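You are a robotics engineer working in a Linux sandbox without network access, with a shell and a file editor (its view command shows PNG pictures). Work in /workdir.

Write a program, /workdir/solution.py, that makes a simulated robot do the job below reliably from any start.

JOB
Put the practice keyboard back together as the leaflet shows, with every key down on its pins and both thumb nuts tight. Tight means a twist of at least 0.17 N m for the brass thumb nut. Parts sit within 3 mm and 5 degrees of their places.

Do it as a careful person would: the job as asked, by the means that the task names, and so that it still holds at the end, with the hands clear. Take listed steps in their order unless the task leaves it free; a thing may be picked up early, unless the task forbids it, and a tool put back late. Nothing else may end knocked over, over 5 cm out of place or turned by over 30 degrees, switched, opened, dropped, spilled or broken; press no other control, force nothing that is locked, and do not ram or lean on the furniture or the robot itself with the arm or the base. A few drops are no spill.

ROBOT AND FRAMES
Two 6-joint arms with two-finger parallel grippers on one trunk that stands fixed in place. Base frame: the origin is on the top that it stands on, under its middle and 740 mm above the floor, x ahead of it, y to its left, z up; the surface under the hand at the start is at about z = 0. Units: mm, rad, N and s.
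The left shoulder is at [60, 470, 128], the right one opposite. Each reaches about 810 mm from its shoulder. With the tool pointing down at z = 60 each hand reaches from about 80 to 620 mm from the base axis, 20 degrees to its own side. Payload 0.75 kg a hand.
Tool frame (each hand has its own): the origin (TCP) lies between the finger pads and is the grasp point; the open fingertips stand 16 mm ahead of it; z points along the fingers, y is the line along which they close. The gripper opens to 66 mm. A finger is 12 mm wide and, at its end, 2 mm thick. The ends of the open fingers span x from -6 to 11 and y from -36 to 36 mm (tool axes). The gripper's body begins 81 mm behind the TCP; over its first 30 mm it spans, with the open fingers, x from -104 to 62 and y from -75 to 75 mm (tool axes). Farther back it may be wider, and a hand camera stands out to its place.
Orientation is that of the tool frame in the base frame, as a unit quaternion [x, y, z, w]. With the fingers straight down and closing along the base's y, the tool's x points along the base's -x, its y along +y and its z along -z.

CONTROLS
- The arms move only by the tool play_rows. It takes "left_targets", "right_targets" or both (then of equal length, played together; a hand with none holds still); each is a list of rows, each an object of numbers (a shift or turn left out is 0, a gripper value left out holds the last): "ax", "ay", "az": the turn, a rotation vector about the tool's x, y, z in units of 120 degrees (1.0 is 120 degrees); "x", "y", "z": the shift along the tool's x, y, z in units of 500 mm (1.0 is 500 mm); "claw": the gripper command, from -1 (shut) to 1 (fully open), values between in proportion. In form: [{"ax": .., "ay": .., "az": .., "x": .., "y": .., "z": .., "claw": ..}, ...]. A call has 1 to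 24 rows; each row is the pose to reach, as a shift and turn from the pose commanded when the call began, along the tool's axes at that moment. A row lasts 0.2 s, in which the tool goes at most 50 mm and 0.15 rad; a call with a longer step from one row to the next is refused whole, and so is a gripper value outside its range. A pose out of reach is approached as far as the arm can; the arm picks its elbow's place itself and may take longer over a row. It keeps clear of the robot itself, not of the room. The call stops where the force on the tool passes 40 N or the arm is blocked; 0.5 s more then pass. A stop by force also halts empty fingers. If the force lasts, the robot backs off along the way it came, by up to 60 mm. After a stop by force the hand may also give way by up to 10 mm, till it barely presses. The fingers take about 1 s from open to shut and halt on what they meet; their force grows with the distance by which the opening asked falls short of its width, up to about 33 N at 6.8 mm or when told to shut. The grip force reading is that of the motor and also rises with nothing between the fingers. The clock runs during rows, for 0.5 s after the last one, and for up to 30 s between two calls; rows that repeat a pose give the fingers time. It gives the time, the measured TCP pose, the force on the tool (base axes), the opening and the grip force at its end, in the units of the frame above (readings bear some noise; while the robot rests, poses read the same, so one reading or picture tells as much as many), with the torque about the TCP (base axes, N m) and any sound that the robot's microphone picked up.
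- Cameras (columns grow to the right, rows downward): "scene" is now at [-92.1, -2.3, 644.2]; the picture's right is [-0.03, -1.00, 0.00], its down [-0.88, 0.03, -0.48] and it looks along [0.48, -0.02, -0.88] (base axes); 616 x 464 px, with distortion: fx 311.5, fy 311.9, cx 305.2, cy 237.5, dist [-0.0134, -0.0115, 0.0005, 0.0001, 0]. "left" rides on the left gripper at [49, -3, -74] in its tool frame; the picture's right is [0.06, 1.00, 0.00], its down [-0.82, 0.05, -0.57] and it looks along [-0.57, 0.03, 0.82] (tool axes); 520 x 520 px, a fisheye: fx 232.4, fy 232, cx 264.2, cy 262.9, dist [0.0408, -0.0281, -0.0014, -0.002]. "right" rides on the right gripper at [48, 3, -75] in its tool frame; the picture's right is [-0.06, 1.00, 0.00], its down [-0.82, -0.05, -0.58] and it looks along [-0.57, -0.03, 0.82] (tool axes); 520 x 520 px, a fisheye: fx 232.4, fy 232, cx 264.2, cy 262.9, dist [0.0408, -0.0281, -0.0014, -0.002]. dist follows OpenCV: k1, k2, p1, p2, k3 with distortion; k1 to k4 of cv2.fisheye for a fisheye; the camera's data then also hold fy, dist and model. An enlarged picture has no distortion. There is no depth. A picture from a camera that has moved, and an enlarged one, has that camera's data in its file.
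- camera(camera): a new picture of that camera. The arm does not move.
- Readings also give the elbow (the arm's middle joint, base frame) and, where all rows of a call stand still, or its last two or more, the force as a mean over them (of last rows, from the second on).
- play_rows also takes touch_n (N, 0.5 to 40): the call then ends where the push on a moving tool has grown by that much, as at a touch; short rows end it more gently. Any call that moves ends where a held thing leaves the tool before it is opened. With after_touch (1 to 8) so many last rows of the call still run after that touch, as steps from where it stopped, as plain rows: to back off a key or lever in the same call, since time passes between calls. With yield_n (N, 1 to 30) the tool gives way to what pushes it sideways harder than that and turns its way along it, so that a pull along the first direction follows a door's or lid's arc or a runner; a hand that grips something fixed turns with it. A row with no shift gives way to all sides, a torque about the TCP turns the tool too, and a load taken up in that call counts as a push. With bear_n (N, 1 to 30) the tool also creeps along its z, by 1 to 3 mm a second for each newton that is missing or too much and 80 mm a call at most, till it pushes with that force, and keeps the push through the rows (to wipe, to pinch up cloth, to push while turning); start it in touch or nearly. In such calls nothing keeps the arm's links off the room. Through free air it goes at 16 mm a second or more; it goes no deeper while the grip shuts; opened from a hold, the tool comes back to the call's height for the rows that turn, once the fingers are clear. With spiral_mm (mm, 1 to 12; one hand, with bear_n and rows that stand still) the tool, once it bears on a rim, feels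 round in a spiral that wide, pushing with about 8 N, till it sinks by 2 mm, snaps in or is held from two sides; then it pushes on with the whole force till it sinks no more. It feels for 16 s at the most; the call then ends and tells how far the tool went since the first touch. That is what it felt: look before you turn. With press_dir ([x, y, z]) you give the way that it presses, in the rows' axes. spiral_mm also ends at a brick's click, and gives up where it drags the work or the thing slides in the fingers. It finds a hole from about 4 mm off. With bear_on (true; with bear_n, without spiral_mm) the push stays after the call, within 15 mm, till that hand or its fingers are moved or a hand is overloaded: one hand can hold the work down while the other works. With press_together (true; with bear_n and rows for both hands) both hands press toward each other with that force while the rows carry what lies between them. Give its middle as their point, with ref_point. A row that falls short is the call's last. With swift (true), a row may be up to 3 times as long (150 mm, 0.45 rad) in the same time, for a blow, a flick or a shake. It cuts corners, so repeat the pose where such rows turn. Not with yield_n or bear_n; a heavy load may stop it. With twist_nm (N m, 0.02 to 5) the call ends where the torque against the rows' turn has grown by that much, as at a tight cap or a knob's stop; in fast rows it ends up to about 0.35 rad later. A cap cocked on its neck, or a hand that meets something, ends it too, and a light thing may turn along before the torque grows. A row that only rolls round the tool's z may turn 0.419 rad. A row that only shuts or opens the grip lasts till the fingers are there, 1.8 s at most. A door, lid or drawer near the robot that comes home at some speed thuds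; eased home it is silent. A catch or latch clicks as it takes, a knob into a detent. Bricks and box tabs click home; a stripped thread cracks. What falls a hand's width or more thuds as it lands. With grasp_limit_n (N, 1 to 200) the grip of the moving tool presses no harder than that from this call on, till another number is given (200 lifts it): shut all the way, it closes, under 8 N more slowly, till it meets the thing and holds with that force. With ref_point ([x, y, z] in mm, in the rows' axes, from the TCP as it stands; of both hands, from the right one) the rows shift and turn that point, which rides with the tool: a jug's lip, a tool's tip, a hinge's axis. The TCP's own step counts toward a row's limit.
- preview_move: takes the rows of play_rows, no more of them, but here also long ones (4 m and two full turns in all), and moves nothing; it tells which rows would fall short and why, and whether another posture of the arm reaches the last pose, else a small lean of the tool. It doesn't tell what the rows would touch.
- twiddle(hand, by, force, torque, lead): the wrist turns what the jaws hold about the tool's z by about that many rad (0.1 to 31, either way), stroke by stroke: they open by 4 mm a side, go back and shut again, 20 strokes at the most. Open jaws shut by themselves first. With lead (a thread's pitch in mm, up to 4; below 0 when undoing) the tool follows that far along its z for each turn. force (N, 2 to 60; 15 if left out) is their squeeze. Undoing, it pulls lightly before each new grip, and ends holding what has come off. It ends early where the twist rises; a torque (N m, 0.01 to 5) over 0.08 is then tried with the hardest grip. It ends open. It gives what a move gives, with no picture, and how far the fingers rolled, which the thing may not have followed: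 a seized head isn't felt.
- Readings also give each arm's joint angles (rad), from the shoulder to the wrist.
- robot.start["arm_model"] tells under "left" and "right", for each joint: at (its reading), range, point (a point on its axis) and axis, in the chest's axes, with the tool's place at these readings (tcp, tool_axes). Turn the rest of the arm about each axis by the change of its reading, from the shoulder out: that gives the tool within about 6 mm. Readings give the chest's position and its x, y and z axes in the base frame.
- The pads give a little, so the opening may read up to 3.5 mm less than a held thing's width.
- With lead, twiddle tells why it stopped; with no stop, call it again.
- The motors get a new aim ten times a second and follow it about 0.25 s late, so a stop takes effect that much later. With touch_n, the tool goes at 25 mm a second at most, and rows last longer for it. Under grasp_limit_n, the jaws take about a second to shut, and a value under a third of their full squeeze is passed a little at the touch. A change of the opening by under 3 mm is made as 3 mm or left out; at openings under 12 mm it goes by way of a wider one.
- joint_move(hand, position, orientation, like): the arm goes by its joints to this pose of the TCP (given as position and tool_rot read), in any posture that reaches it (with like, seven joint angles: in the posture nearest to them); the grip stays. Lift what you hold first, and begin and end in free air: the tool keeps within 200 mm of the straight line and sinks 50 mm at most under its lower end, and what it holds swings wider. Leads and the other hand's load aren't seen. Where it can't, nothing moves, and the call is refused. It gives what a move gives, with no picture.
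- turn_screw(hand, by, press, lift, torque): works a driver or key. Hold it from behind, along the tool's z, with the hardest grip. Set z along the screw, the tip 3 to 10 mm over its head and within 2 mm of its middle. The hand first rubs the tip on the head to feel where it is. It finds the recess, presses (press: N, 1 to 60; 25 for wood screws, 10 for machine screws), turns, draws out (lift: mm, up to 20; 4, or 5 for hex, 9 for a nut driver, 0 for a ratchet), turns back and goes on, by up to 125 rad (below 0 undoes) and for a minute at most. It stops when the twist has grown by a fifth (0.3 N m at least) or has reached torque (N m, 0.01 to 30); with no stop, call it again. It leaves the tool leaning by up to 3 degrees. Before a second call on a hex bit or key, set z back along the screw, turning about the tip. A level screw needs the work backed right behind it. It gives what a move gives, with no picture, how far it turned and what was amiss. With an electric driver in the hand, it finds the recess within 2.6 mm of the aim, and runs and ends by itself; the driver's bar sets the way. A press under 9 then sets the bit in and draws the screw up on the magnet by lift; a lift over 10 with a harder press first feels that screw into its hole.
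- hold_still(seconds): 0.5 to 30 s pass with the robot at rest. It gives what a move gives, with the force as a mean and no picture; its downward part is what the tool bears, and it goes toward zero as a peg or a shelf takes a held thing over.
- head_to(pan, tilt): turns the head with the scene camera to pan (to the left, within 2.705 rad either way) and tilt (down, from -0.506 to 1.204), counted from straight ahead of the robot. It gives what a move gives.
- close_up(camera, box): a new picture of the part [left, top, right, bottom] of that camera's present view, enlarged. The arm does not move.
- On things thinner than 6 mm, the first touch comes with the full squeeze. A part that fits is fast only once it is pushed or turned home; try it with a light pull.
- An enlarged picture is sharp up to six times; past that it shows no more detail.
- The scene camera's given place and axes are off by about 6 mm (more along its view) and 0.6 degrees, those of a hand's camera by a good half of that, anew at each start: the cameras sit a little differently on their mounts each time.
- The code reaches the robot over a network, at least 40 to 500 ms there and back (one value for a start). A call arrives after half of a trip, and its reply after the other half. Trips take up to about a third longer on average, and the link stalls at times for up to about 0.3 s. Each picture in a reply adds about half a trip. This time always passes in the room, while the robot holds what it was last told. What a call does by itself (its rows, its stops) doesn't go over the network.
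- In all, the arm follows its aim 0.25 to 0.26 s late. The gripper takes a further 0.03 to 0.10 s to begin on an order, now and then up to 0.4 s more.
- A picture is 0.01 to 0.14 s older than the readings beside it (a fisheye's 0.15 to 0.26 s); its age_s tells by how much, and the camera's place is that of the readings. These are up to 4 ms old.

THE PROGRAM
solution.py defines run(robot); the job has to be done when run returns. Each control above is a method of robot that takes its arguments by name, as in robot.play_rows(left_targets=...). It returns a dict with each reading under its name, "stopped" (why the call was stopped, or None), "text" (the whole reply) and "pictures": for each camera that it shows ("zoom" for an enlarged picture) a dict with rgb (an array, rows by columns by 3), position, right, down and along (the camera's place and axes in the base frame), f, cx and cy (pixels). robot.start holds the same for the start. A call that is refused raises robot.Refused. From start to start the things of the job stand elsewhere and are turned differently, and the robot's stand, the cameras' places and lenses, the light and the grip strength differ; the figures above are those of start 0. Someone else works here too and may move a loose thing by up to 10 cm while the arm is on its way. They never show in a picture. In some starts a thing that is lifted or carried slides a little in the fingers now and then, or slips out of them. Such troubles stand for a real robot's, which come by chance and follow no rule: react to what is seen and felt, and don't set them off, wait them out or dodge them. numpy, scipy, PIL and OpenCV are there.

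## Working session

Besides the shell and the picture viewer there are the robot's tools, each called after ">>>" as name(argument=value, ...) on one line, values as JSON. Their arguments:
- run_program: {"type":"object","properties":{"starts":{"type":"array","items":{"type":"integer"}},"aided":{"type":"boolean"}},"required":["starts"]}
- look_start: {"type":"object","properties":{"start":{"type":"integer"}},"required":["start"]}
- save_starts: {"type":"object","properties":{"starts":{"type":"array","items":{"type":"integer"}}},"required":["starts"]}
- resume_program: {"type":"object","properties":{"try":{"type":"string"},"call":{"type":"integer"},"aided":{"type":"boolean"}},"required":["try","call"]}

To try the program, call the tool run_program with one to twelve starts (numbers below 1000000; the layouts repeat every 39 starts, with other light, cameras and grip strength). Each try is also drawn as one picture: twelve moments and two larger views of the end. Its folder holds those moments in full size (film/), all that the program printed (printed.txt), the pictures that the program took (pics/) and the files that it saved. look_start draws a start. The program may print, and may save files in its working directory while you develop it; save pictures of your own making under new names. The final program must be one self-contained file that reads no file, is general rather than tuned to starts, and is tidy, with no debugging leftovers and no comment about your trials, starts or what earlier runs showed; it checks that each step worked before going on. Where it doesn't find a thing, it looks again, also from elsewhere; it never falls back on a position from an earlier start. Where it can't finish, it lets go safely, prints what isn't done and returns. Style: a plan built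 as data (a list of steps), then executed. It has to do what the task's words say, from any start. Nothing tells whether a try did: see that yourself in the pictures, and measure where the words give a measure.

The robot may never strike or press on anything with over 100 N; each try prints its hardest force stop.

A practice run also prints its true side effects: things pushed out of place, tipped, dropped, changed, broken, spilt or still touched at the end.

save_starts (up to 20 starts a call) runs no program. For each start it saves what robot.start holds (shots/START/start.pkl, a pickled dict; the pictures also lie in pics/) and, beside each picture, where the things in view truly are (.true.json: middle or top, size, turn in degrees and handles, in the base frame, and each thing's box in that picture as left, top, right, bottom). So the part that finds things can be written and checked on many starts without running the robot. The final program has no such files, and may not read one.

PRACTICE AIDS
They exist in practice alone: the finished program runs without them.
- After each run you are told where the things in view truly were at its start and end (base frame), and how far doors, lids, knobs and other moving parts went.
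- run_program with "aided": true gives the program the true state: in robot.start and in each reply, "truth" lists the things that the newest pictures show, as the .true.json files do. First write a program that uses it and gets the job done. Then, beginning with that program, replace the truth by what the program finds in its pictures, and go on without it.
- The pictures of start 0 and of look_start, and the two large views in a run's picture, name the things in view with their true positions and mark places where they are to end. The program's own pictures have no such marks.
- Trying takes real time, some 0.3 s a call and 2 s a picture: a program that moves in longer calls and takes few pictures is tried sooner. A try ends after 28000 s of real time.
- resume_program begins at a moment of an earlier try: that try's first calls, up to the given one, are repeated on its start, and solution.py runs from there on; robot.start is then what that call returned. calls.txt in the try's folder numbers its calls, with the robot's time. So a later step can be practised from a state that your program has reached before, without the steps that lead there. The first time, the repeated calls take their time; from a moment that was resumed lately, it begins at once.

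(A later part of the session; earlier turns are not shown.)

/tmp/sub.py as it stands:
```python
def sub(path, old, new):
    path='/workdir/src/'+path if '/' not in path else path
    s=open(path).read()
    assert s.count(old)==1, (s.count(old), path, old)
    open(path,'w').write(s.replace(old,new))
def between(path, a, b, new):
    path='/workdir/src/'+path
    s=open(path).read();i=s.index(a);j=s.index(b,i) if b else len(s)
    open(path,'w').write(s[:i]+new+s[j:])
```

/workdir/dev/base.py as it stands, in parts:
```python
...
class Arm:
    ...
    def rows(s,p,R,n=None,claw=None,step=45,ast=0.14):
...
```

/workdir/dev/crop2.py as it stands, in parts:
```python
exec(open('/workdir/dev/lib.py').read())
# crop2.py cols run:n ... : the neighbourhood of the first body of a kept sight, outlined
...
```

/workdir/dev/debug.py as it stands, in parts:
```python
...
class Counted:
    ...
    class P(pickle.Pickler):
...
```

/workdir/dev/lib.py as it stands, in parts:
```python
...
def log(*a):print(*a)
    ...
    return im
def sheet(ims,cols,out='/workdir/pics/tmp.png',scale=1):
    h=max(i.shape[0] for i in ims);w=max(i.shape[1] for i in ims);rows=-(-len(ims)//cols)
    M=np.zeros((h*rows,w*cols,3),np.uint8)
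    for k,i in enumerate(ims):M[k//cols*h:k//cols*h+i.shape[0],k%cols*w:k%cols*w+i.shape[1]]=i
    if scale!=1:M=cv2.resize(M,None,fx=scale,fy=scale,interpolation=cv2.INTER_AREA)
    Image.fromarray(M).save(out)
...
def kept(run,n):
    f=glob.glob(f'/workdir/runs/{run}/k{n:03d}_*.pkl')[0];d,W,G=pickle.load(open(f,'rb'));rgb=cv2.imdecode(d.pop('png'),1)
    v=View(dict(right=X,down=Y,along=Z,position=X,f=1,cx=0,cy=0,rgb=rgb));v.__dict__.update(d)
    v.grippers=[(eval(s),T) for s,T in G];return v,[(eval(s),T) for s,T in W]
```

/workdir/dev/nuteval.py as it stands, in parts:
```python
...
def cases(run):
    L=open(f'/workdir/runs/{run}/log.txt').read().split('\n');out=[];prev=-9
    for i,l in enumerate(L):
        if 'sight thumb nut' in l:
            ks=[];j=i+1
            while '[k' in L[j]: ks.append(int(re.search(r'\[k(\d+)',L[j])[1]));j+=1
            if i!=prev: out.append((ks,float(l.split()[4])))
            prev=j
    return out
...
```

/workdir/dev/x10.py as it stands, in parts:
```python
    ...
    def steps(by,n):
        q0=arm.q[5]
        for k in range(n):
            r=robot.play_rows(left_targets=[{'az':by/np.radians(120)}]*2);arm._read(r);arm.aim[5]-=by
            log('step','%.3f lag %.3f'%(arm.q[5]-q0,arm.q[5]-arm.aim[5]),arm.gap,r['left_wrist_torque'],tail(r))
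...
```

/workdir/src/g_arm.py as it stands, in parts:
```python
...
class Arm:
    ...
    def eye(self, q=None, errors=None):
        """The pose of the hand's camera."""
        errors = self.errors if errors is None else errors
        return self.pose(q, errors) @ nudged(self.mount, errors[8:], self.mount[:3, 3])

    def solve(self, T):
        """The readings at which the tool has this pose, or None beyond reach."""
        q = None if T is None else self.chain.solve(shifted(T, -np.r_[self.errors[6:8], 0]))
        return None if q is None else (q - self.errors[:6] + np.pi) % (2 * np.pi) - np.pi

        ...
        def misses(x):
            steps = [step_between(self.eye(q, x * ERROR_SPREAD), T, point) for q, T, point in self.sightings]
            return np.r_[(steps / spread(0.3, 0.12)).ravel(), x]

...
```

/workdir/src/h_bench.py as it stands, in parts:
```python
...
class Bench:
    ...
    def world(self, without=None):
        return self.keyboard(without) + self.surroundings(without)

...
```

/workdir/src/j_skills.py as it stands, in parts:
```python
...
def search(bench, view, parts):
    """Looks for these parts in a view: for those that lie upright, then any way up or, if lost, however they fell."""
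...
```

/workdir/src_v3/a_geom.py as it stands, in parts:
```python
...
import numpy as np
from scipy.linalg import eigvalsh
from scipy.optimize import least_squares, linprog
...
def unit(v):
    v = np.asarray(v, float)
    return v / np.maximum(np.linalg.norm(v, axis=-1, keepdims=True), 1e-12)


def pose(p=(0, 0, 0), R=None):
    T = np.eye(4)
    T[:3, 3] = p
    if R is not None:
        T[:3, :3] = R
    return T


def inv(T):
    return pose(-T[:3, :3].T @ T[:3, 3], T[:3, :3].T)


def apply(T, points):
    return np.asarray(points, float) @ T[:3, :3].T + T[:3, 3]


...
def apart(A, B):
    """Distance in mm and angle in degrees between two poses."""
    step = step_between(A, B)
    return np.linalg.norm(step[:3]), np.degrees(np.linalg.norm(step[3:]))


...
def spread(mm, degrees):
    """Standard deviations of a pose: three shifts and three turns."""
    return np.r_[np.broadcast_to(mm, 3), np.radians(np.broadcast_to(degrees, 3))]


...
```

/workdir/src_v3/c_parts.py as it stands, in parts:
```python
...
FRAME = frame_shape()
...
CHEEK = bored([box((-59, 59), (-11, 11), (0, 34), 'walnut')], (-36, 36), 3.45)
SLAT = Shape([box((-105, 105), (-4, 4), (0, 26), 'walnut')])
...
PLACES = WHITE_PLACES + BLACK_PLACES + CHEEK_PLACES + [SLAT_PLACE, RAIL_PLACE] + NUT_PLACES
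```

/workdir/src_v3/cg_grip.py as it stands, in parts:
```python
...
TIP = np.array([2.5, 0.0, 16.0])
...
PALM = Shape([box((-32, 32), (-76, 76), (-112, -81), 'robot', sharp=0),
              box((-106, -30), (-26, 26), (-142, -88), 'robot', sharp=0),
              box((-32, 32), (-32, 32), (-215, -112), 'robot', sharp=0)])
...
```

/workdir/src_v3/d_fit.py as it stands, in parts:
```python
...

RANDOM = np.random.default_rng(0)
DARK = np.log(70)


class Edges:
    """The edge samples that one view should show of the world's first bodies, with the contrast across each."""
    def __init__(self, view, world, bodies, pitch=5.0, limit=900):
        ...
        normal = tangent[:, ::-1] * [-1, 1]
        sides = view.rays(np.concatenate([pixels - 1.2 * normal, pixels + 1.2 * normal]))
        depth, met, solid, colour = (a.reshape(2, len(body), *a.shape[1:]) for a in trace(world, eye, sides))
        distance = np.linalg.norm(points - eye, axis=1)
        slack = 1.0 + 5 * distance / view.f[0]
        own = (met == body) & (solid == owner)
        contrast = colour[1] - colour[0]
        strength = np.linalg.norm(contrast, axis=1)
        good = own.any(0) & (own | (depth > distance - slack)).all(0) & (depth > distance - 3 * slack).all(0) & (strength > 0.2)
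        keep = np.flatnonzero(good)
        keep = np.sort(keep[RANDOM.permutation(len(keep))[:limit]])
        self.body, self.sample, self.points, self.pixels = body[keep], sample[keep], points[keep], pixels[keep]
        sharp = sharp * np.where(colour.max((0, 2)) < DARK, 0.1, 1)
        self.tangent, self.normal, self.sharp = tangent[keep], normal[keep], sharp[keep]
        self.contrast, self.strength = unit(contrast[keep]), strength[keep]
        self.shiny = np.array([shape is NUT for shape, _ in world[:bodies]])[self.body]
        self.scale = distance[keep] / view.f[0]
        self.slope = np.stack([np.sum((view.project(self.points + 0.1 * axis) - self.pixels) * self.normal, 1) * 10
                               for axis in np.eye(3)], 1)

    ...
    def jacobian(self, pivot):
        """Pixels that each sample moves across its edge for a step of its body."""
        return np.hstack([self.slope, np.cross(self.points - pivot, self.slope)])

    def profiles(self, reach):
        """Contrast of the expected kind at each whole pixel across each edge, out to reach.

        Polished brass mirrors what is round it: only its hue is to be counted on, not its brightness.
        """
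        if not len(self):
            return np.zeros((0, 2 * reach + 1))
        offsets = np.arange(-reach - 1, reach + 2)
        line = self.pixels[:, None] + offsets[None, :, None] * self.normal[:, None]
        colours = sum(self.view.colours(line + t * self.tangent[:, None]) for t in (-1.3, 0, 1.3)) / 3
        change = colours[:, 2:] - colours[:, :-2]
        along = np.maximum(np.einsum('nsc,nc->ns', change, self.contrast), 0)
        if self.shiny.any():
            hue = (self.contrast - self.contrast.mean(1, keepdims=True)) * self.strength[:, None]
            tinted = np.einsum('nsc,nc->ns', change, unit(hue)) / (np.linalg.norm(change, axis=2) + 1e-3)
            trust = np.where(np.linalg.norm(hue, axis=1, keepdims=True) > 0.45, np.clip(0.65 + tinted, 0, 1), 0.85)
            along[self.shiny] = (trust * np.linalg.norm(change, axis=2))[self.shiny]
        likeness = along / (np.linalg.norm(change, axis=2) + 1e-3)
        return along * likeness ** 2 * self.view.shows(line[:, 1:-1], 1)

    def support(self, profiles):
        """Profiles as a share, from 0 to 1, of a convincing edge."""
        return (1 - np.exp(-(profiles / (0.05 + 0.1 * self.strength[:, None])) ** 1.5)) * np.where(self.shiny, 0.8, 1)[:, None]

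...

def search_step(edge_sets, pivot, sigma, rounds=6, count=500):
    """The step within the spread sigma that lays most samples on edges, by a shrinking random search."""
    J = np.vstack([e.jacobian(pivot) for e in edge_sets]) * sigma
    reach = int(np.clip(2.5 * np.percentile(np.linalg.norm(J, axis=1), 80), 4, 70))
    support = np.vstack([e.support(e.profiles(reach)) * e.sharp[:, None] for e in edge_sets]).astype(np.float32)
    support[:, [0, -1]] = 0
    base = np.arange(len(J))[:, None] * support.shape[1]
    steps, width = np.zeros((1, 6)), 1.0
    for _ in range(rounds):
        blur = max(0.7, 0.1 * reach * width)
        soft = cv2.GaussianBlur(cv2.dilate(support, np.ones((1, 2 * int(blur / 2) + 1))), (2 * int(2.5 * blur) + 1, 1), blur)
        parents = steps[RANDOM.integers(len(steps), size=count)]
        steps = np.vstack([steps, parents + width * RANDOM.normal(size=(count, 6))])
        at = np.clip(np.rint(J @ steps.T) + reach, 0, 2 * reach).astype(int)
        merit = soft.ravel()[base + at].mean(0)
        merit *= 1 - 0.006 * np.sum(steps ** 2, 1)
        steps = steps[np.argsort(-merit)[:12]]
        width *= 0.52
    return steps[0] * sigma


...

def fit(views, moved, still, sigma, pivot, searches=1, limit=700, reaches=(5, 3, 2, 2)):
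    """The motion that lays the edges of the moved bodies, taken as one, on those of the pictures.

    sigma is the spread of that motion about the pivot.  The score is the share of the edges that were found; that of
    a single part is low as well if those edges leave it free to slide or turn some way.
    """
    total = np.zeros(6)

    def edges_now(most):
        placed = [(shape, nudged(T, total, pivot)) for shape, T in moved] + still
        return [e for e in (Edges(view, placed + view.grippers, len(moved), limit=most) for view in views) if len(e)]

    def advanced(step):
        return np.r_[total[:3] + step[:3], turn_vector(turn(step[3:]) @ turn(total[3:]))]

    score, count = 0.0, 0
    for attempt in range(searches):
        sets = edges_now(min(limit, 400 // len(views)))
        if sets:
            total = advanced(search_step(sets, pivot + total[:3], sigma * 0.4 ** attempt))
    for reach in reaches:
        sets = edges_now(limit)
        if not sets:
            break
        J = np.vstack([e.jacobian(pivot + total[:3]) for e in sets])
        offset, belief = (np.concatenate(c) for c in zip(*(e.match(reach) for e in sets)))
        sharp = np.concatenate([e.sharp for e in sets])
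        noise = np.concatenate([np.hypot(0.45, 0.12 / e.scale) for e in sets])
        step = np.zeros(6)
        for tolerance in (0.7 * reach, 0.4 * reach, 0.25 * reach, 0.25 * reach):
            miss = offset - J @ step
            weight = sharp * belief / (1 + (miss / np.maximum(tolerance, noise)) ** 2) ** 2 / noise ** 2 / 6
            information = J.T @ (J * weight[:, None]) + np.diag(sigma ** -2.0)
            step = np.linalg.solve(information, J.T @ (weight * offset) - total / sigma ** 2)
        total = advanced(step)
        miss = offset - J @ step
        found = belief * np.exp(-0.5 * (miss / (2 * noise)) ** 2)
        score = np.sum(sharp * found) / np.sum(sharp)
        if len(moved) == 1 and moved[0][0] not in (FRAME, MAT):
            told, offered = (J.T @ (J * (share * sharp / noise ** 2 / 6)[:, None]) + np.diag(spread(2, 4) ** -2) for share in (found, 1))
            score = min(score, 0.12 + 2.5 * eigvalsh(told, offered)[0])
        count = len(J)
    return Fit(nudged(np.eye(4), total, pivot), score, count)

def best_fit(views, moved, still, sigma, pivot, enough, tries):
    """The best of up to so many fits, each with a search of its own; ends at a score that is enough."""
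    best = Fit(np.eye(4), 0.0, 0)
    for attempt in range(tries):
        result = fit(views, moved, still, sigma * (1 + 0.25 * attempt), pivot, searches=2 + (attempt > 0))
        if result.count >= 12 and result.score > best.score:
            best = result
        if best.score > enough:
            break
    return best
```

```bash
cd /workdir && cat > /tmp/e.py <<'E'
exec(open('/tmp/sub.py').read())
sub('a_geom.py','from scipy.linalg import eigvalsh','from scipy.linalg import block_diag, eigvalsh')
sub('d_fit.py','DARK = np.log(70)\n','DARK, DIM = np.log(70), np.log(155)\n')
sub('d_fit.py','''        good = own.any(0) & (own | (depth > distance - slack)).all(0) & (depth > distance - 3 * slack).all(0) & (strength > 0.2)
        keep = np.flatnonzero(good)
''','''        good = own.any(0) & (own | (depth > distance - slack)).all(0) & (depth > distance - 3 * slack).all(0)
        # Where dark wood stands before something as dark, shadows decide which side is the brighter.
        dim = np.array([shape in (CHEEK, SLAT) for shape, _ in world[:bodies]])[body] & ~own.all(0) & (colour.max((0, 2)) < DIM)
        dim &= UNSIGNED & (np.linalg.norm(contrast - contrast.mean(1, keepdims=True), axis=1) < 0.3)
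        contrast[dim], strength[dim], sharp[dim] = 1, 0.3, 0.5 * sharp[dim]
        keep = np.flatnonzero(good & (strength > 0.2))
''')
sub('d_fit.py','''        self.contrast, self.strength = unit(contrast[keep]), strength[keep]
''','''        self.contrast, self.strength, self.dim = unit(contrast[keep]), strength[keep], dim[keep]
''')
sub('d_fit.py','''        along = np.maximum(np.einsum('nsc,nc->ns', change, self.contrast), 0)
''','''        along = np.einsum('nsc,nc->ns', change, self.contrast)
        along = np.maximum(along, -along * self.dim[:, None])
''')
sub('d_fit.py','RANDOM = ','UNSIGNED = True\nRANDOM = ')
sub('d_fit.py','''def search_step(edge_sets, pivot, sigma, rounds=6, count=500):
    """The step within the spread sigma that lays most samples on edges, by a shrinking random search."""
    J = np.vstack([e.jacobian(pivot) for e in edge_sets]) * sigma
''','''def search_step(edge_sets, pivot, scale, rounds=6, count=500):
    """The step that lays most samples on edges, by a shrinking random search; scale's columns span likely steps."""
    J = np.vstack([e.jacobian(pivot) for e in edge_sets]) @ scale
''')
sub('d_fit.py','    return steps[0] * sigma\n','    return scale @ steps[0]\n')
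sub('d_fit.py','''searches=1, limit=700, reaches=(5, 3, 2, 2)):''','''searches=1, limit=700, reaches=(5, 3, 2, 2), axes=np.eye(3)):''')
sub('d_fit.py','''    sigma is the spread of that motion about the pivot.  The score is the share of the edges that were found; that of
    a single part is low as well if those edges leave it free to slide or turn some way.
    """
    total = np.zeros(6)
''','''    sigma is the spread of that motion along and about the axes, at the pivot.  The score is the share of the edges
    that were found; that of a single part is low as well if those edges leave it free to slide or turn some way.
    """
    total, scale = np.zeros(6), block_diag(axes, axes) * sigma
    prior = np.linalg.inv(scale @ scale.T)
''')
sub('d_fit.py','sigma * 0.4 ** attempt))','scale * 0.4 ** attempt))')
sub('d_fit.py','''            information = J.T @ (J * weight[:, None]) + np.diag(sigma ** -2.0)
            step = np.linalg.solve(information, J.T @ (weight * offset) - total / sigma ** 2)
''','''            step = np.linalg.solve(J.T @ (J * weight[:, None]) + prior, J.T @ (weight * offset) - prior @ total)
''')
sub('d_fit.py','''def best_fit(views, moved, still, sigma, pivot, enough, tries):''','''def best_fit(views, moved, still, sigma, pivot, enough, tries, axes=np.eye(3)):''')
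sub('d_fit.py','searches=2 + (attempt > 0))','searches=2 + (attempt > 0), axes=axes)')
E
python /tmp/e.py; cat > dev/seq.py <<'E'
exec(open('/workdir/dev/lib.py').read())
import re
def seqs(run,pat):
    """per attempt: (place name, [(k numbers, logged misses)...])"""
    out=[];on=False;ks=[]
    for l in open(f'/workdir/runs/{run}/log.txt'):
        w=l.split()
        if len(w)<2: continue
        if w[1]=='==':
            on=bool(re.search(pat,l)) and 'seating' in l;ks=[]
            if on: out.append((re.search('seating the (.*) t ',l)[1],[]))
        elif not on: continue
        elif w[1].startswith('[k'): ks.append(int(w[1][2:-1]))
        elif w[1]=='route' and ks: pre=ks[-1];ks=[];out[-1][1][:]=[([pre],None)]
        elif w[1]=='seen': out[-1][1].append((ks,np.array(l[l.index('[')+1:l.index(']')].split(),float)));ks=[]
        elif w[1]=='TROUBLE': on=False
    return [o for o in out if len(o[1])>1]
def toolof(v,T):
    return min((P for s,P in v.grippers if s is PALM),key=lambda P:np.linalg.norm(P[:3,3]-T[:3,3]))
def replay(run,name,looks,method,show=None):
    place=next(p for p in PLACES if p.name==name);at=None;res=[]
    for ks,old in looks:
        two=len(place.kind.alike)>1 and old is not None
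        vs=[kept(run,k) for k in (ks[-2:] if two else ks[-1:])];W=vs[0][1];views=[v for v,_ in vs]
        tool=toolof(views[0],W[0][1])
        if old is None or at is None:
            at=inv(tool)@W[0][1]
            if old is None: continue
        T,score=method(views,place.kind,tool,at,W[1:]);at=inv(tool)@T
        frame=next(P for s,P in W if s is FRAME);L=inv(frame)@T
        seat=min((place.pose@a for a in place.kind.alike),key=lambda S:apart(S,L)[1])
        res.append((old,misses(L,seat,place).ravel(),score,views,[(place.kind.shape,T)]+W[1:]))
    return res
def tight(roll):
    def method(views,kind,tool,at,rest):
        T=tool@at;r=best_fit(views,[(kind.shape,T)],rest,spread((2,0.7,1.5),(roll,2.5,0.6)),apply(tool,TIP-4*Z),0.55,3,tool[:3,:3])
        return r.motion@T,r.score
    return method
E
cat > /tmp/t.py <<'E'
exec(open('/workdir/dev/seq.py').read())
np.set_printoptions(precision=1,formatter={'float':lambda x:'%5.1f'%x})
run=sys.argv[1]
for name,looks in seqs(run,sys.argv[2]):
    print(run,name);R=[]
    for UNSIGNED in (False,True): R.append(replay(run,name,looks,tight(float(sys.argv[3]))))
    for a,b in zip(*R): print('  ',a[0][[0,3,1,2,5]],a[1][[0,3,1,2,5]],'%.2f'%a[2],b[1][[0,3,1,2,5]],'%.2f'%b[2])
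E
nproc; for r in 124 126 128 131 135 141 149 153; do OMP_NUM_THREADS=1 python /tmp/t.py 032_start$r slat 0.8 > /tmp/o$r.txt & done; wait; cat /tmp/o1??.txt
```

```text
2
032_start124 front slat
   [ -2.7  -1.0  -3.0  69.8  61.5] [ -2.8  -1.0  -3.0  69.9  61.5] 0.78 [ -2.7  -1.2  -3.2  69.7  61.8] 0.80
   [ -0.0  -0.7   1.8  36.3  37.9] [ -0.1  -0.7   1.8  36.3  37.9] 0.80 [ -0.0  -0.9   1.4  36.1  38.1] 0.81
   [  0.8   1.3   0.9   9.4  11.1] [  0.6   1.2   1.0   9.4  11.0] 0.63 [  0.1   0.3   0.6   9.0  11.2] 0.82
   [  1.1   2.1   0.6  10.2  11.0] [  0.2   1.1   0.6   9.9  10.9] 0.34 [ -0.3   0.5   0.5   9.7  10.8] 0.82
032_start126 front slat
   [  1.6   1.5   0.9  67.6  65.9] [  1.4   1.4   0.3  67.7  65.9] 0.70 [  1.5   1.3   0.2  67.7  66.0] 0.76
   [ -3.2  -2.9   0.8  40.6  39.4] [ -3.4  -3.0  -1.4  40.7  39.3] 0.66 [ -3.9  -3.6   0.5  40.5  39.3] 0.66
   [ -1.2  -1.7   0.3  12.2  16.5] [ -1.0  -1.5  -0.7  12.1  16.3] 0.61 [ -1.2  -1.7   0.2  11.9  16.4] 0.75
032_start126 front slat
   [  1.1   0.2  15.7  61.0  77.1] [  1.1   0.2  15.7  61.0  77.2] 0.70 [  1.1   0.2  15.8  61.0  77.2] 0.73
   [  0.0  -1.2   1.1  37.8  40.1] [  0.0  -1.3   1.3  37.8  40.1] 0.79 [ -0.2  -1.2   0.8  38.1  40.0] 0.79
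   [  1.9  13.0  -1.8  12.5  -7.3] [  0.9   1.0   0.2  11.8  10.8] 0.24 [  0.7   0.9   0.2  11.8  10.8] 0.78
   [  0.3   3.5  -1.1   5.4   1.9] [  0.4  -8.0   0.6   4.8  20.8] 0.59 [  0.3  -8.0   0.6   5.0  20.7] 0.71
032_start128 front slat
   [  6.2   5.2  -5.4  67.9  60.8] [  5.9   4.9  -5.4  68.0  60.8] 0.74 [  6.2   4.8  -5.5  67.5  60.9] 0.76
   [  2.1   1.0   2.2  39.6  40.0] [  2.0   0.8   2.2  39.7  40.2] 0.73 [  1.9   0.6   1.8  39.9  40.6] 0.75
   [ -1.4  -0.9  -0.7  14.4  10.3] [  0.7   0.8  -0.4  14.7  11.4] 0.36 [  0.3   0.6  -0.4  14.8  11.1] 0.80
032_start128 front slat
   [  0.4  -1.0  -1.8  76.7  60.6] [ -0.5  -0.6  -1.7  78.3  60.1] 0.66 [  0.3  -0.9  -1.7  77.1  60.5] 0.71
   [ -0.4   0.9   7.2  41.0  37.7] [ -0.4  -0.4   0.3  41.0  39.9] 0.30 [ -0.4  -0.1   0.3  40.9  39.4] 0.68
   [ -1.3  -1.9  -2.8  15.0   6.0] [  0.7  -0.7 -13.4  15.8   8.0] 0.38 [  0.4  -0.6  -8.4  15.6   7.2] 0.73
032_start128 front slat
   [ -2.0   0.3  -7.5  66.2  67.5] [ -2.2   0.1  -7.5  66.2  67.6] 0.75 [ -2.1   0.1  -2.3  66.3  67.7] 0.73
   [  0.9  -0.0   0.4  39.1  39.2] [  0.8  -0.0   0.4  39.1  39.3] 0.80 [  0.8  -0.2   4.9  39.1  39.4] 0.76
   [ -2.1  -2.0   0.8   6.1   9.4] [  0.9   0.8   0.7   6.5  10.0] 0.20 [  0.4   0.6   6.0   6.9  10.0] 0.69
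   [ -2.3  -2.5   0.6   5.4   9.3] [  0.8   0.9   0.6   6.2   9.7] 0.19 [  0.2   0.6   5.5   6.6   9.6] 0.69
032_start131 front slat
   [  1.9   4.2   1.3  73.8  67.0] [  1.7   4.1   1.3  73.9  66.9] 0.79 [  2.8   3.9   1.0  72.1  67.1] 0.69
   [  1.1   0.5   0.9  40.2  41.1] [  0.9   0.5   1.0  40.3  41.1] 0.75 [  1.0   0.5   0.4  40.1  41.0] 0.76
   [ -3.2  -1.8  -1.0  14.6   9.0] [  0.2   0.8  -0.8  14.4   9.9] 0.50 [ -0.2   0.5  -0.7  14.6  10.2] 0.77
032_start131 front slat
   [  1.3   1.6   1.6  73.2  66.4] [  1.1   1.5   0.5  73.4  66.4] 0.77 [  2.2   1.7   0.7  71.5  65.9] 0.68
   [ -0.2   0.2  -0.5  39.7  37.9] [ -0.3   0.1  -1.9  39.8  38.0] 0.77 [  0.8   0.0  -1.3  38.0  38.0] 0.74
   [  0.2   1.5  -0.3  13.0  11.1] [ -0.3   1.4  -0.4  13.0  10.4] 0.47 [  0.7   0.8  -0.4  11.0  11.0] 0.75
   [  0.6   2.3  -0.3  13.1  10.2] [ -0.1   1.6  -0.3  13.0  10.1] 0.53 [  0.4   1.0  -0.3  11.3  10.4] 0.75
032_start135 front slat
   [  3.3   1.6  -1.1  65.1  63.0] [  3.0   1.4  -1.0  65.2  63.0] 0.72 [  2.2   1.5  -0.9  66.4  62.7] 0.77
   [ -1.2   0.2   1.5  38.9  38.3] [ -1.2   0.1   1.6  38.9  38.3] 0.73 [ -1.7  -0.0   1.0  39.7  38.5] 0.74
   [ -0.6  -0.8  -0.6  14.4   6.9] [  1.7   0.7  -0.4  14.6   8.4] 0.21 [  0.9   1.1  -0.4  15.5   7.2] 0.78
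032_start135 front slat
   [  4.9   5.5  -3.4  69.3  65.3] [  4.8   5.3  -3.3  69.4  65.4] 0.63 [  4.7   5.2  -3.3  69.4  65.7] 0.64
   [ -1.3  -0.4   0.5  39.4  38.9] [ -1.3  -0.4  -0.7  39.4  38.9] 0.74 [ -1.2  -0.6  -0.1  39.1  39.1] 0.73
   [ -4.8  -2.9   0.2  13.5  11.2] [ -1.7   0.1  -0.4  13.6  11.6] 0.25 [ -0.4   0.2   0.7  11.0  10.9] 0.77
   [ -5.1  -3.1   0.5  14.0  11.6] [ -2.4  -0.2   0.1  14.2  11.5] 0.22 [ -1.1  -0.2   0.9  11.4  11.1] 0.77
032_start141 front slat
   [  3.0   4.1  -1.9  71.0  63.6] [  2.9   4.0  -1.8  71.0  63.6] 0.76 [  3.0   3.8  -2.0  70.8  63.9] 0.79
   [  0.9  -0.0  -1.7  43.0  41.7] [  0.9  -0.0  -1.7  43.0  41.7] 0.76 [  0.9  -0.1  -4.3  43.0  41.8] 0.76
   [ -0.7  -2.3  -0.8  16.5  10.3] [  0.3  -1.2  -0.9  16.7  10.3] 0.25 [  1.2  -0.5  -1.4  15.1   9.1] 0.79
032_start141 front slat
   [  0.2   1.6   0.0  60.7  66.0] [  0.3   1.6   0.1  60.6  66.1] 0.74 [  0.5   1.6  -0.0  60.3  66.1] 0.74
   [ -0.1  -0.2   8.9  41.2  41.5] [ -0.1  -0.3   2.2  41.1  41.6] 0.34 [ -0.1  -0.3   1.7  41.1  41.6] 0.53
   [ -2.3  -3.4  -2.9  17.9  11.0] [ -1.0  -1.3  -7.4  18.5  10.2] 0.39 [ -1.2  -0.9  -7.8  18.5   9.3] 0.83
032_start141 front slat
   [  3.7   4.8  -1.8  71.0  66.1] [  3.6   4.7  -1.7  71.0  66.2] 0.69 [  3.8   4.6  -1.9  70.8  66.3] 0.70
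   [  0.1  -0.1  -2.5  43.9  43.2] [  0.1  -0.1  -1.0  43.8  43.3] 0.75 [  0.1  -0.2  -1.6  43.8  43.4] 0.75
   [ -3.8  -4.0   0.2  14.7  14.2] [ -1.2  -0.6   1.2  15.1  13.5] 0.23 [ -0.5  -1.1   0.6  13.5  13.7] 0.81
   [ -5.0  -4.9   1.1   5.1   7.0] [ -0.8  -0.5   1.1   6.4   8.3] 0.72 [ -0.9  -0.5   1.2   6.5   8.1] 0.81
   [ -5.2  -5.3   0.9   5.0   7.0] [ -0.5  -0.9   0.8   6.1   8.7] 0.68 [ -0.8  -0.7   0.8   6.6   8.4] 0.80
032_start149 front slat
   [  2.7   1.2   3.0  64.5  67.6] [  2.6   1.0   3.0  64.5  67.7] 0.80 [  2.5   0.8   3.0  64.5  67.9] 0.82
   [  0.7   0.6   0.4  39.0  38.4] [  0.6   0.5   0.5  39.0  38.5] 0.76 [  1.2   0.3  -0.1  37.9  38.8] 0.74
   [  0.9   0.5  -0.7  12.6  12.9] [  1.0   0.5  -0.7  12.6  13.0] 0.64 [  1.3   0.3  -0.8  11.9  13.3] 0.79
   [  1.0   0.1  -0.7  11.8  12.9] [  1.2   0.3  -0.6  11.9  12.9] 0.64 [  1.3   0.1  -0.6  11.4  13.1] 0.78
032_start153 front slat
   [  0.6  -1.5  -2.7  61.1  62.1] [  2.2  -1.3  -2.0  58.5  61.6] 0.58 [  1.9  -0.9  -2.0  58.9  61.0] 0.58
   [ -1.8   0.1  -0.9  46.2  41.3] [  0.0  -0.6  -0.8  43.1  42.3] 0.70 [  0.2  -0.8   0.6  42.8  42.6] 0.68
   [ -0.8  -2.1  -0.3  11.4  14.3] [  0.7  -1.0  -0.7  11.1  14.5] 0.27 [  0.8  -0.1  -0.8  11.4  13.4] 0.80
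   [ -1.1  -1.2   0.9   9.2   7.9] [  0.7   0.4   0.9   9.5   8.3] 0.23 [  0.9   0.4  -0.7   9.3   8.6] 0.82
   [ -1.2  -1.4   1.0   9.0   7.9] [  0.8   0.6   1.0   9.3   8.0] 0.23 [  1.0   0.5   0.7   9.2   8.4] 0.84
```

```bash
cd /workdir && cat > /tmp/t.py <<'E'
exec(open('/workdir/dev/seq.py').read())
import matplotlib; matplotlib.use('Agg'); import matplotlib.pyplot as plt
runs=sys.argv[1].split(',');rows=[]
def scan(views,kind,T,rest,S):
    out=[]
    for v in views:
        e=Edges(v,[(kind.shape,T)]+rest+v.grippers,1,pitch=1.5,limit=5000)
        k=e.slope@T[:3,0];ok=np.abs(k)>0.6*np.linalg.norm(e.slope,axis=1)*(0.5 if v.model else 1)
        sup=e.support(e.profiles(60));idx=np.clip(np.rint(k[:,None]*S)+60,0,120).astype(int)
        out.append((np.take_along_axis(sup,idx,1)*e.sharp[:,None])[ok].sum(0))
    return out
S=np.arange(-16,16.1,0.25)
for r in runs:
    run='032_start'+r
    for name,looks in seqs(run,sys.argv[2]):
        place=next(p for p in PLACES if p.name==name)
        R=replay(run,name,looks,tight(0.8))
        rows.append([(r,old,m,scan(views,place.kind,W[0][1],W[1:],S),np.sign(W[0][1][1,0])) for old,m,sc,views,W in R[:3]])
fig,ax=plt.subplots(len(rows),3,figsize=(13,1.25*len(rows)))
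for i,row in enumerate(rows):
    for j,(r,old,m,c,sg) in enumerate(row):
        for cc in c: ax[i,j].plot(m[1]+sg*S,cc,lw=.8)
        ax[i,j].axvline(old[1],c='k',lw=.5);ax[i,j].axvline(m[1],c='r',lw=.5);ax[i,j].set_title(f'{r} h{m[2]:.0f}',fontsize=7,pad=1);ax[i,j].tick_params(labelsize=6)
plt.tight_layout(pad=.3);plt.savefig('pics/tmp.png',dpi=90)
E
python /tmp/t.py 124,126,128,131,135,141,153 slat
```

```text
Traceback (most recent call last):
  File "/tmp/t.py", line 2, in <module>
    import matplotlib; matplotlib.use('Agg'); import matplotlib.pyplot as plt
    ^^^^^^^^^^^^^^^^^
ModuleNotFoundError: No module named 'matplotlib'
```

View /workdir/pics/tmp.png

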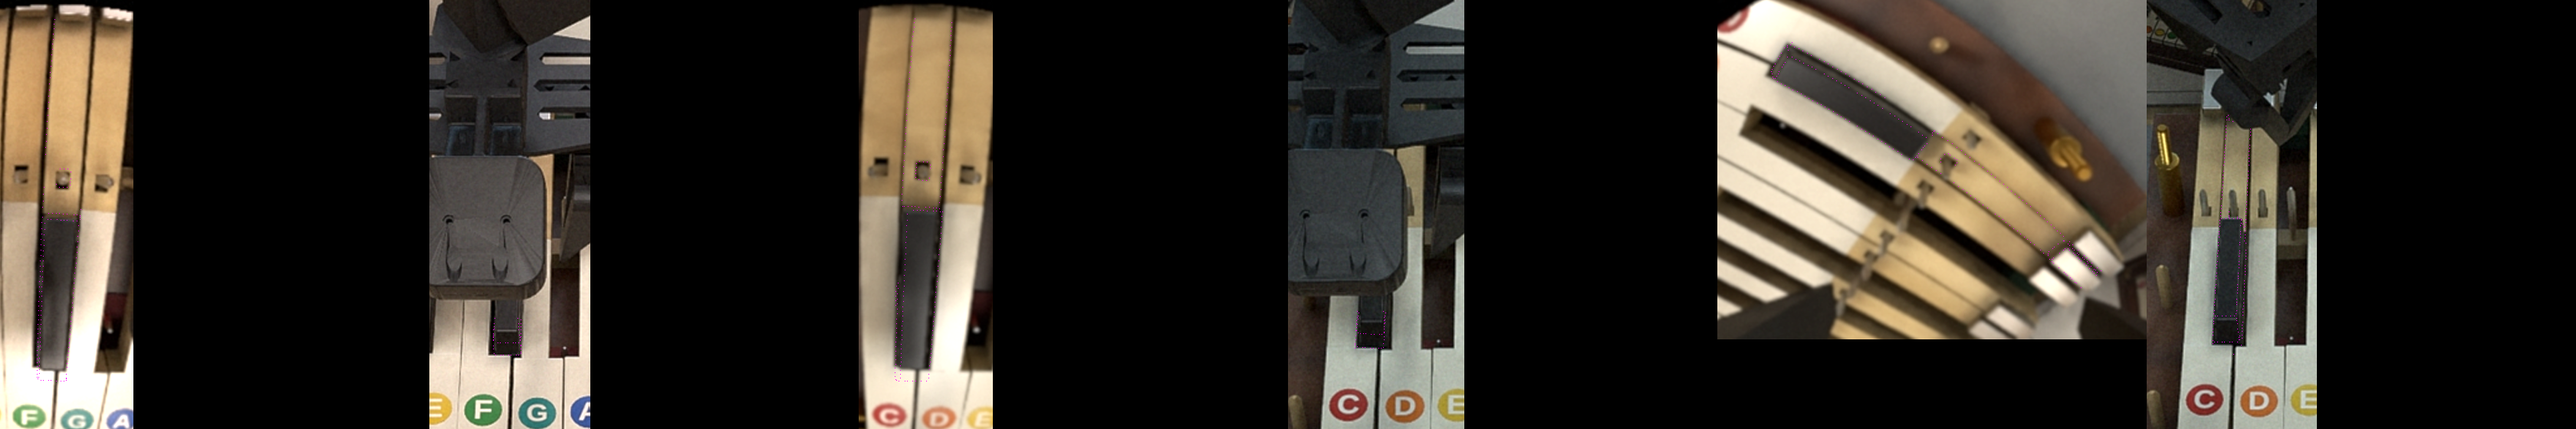

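```bash
cd /workdir; ls; wc -l src/*; cat build.sh
```

```text
build.sh
dev
lg
listodd.py
mont.py
nutlog
pics
runs
seatstat
shots
show.py
sl
solution.py
src
src_v1
src_v2
src_v3
start0
tr
   165 src/a_geom.py
   181 src/b_shape.py
   127 src/c_parts.py
    48 src/cg_grip.py
   177 src/d_fit.py
    79 src/e_kin.py
   220 src/f_find.py
   192 src/g_arm.py
   220 src/h_bench.py
   178 src/i_route.py
   298 src/j_skills.py
   148 src/jk_seat.py
   147 src/jl_nut.py
    54 src/k_plan.py
  2234 total
#!/bin/bash
# build.sh final | build.sh [extra dev file | python statement]
cd /workdir
if [ "$1" = final ]; then cat src/*.py | grep -v '# dbg$' | sed 's/  # fin$//' > solution.py
else (cat src/*.py | grep -v '# fin$'; cat dev/debug.py; for a in "$@"; do if [ -f "$a" ]; then cat "$a"; else echo "$a"; fi; done) > solution.py; fi
python -c "import ast;ast.parse(open('solution.py').read())" && wc -l solution.py
```

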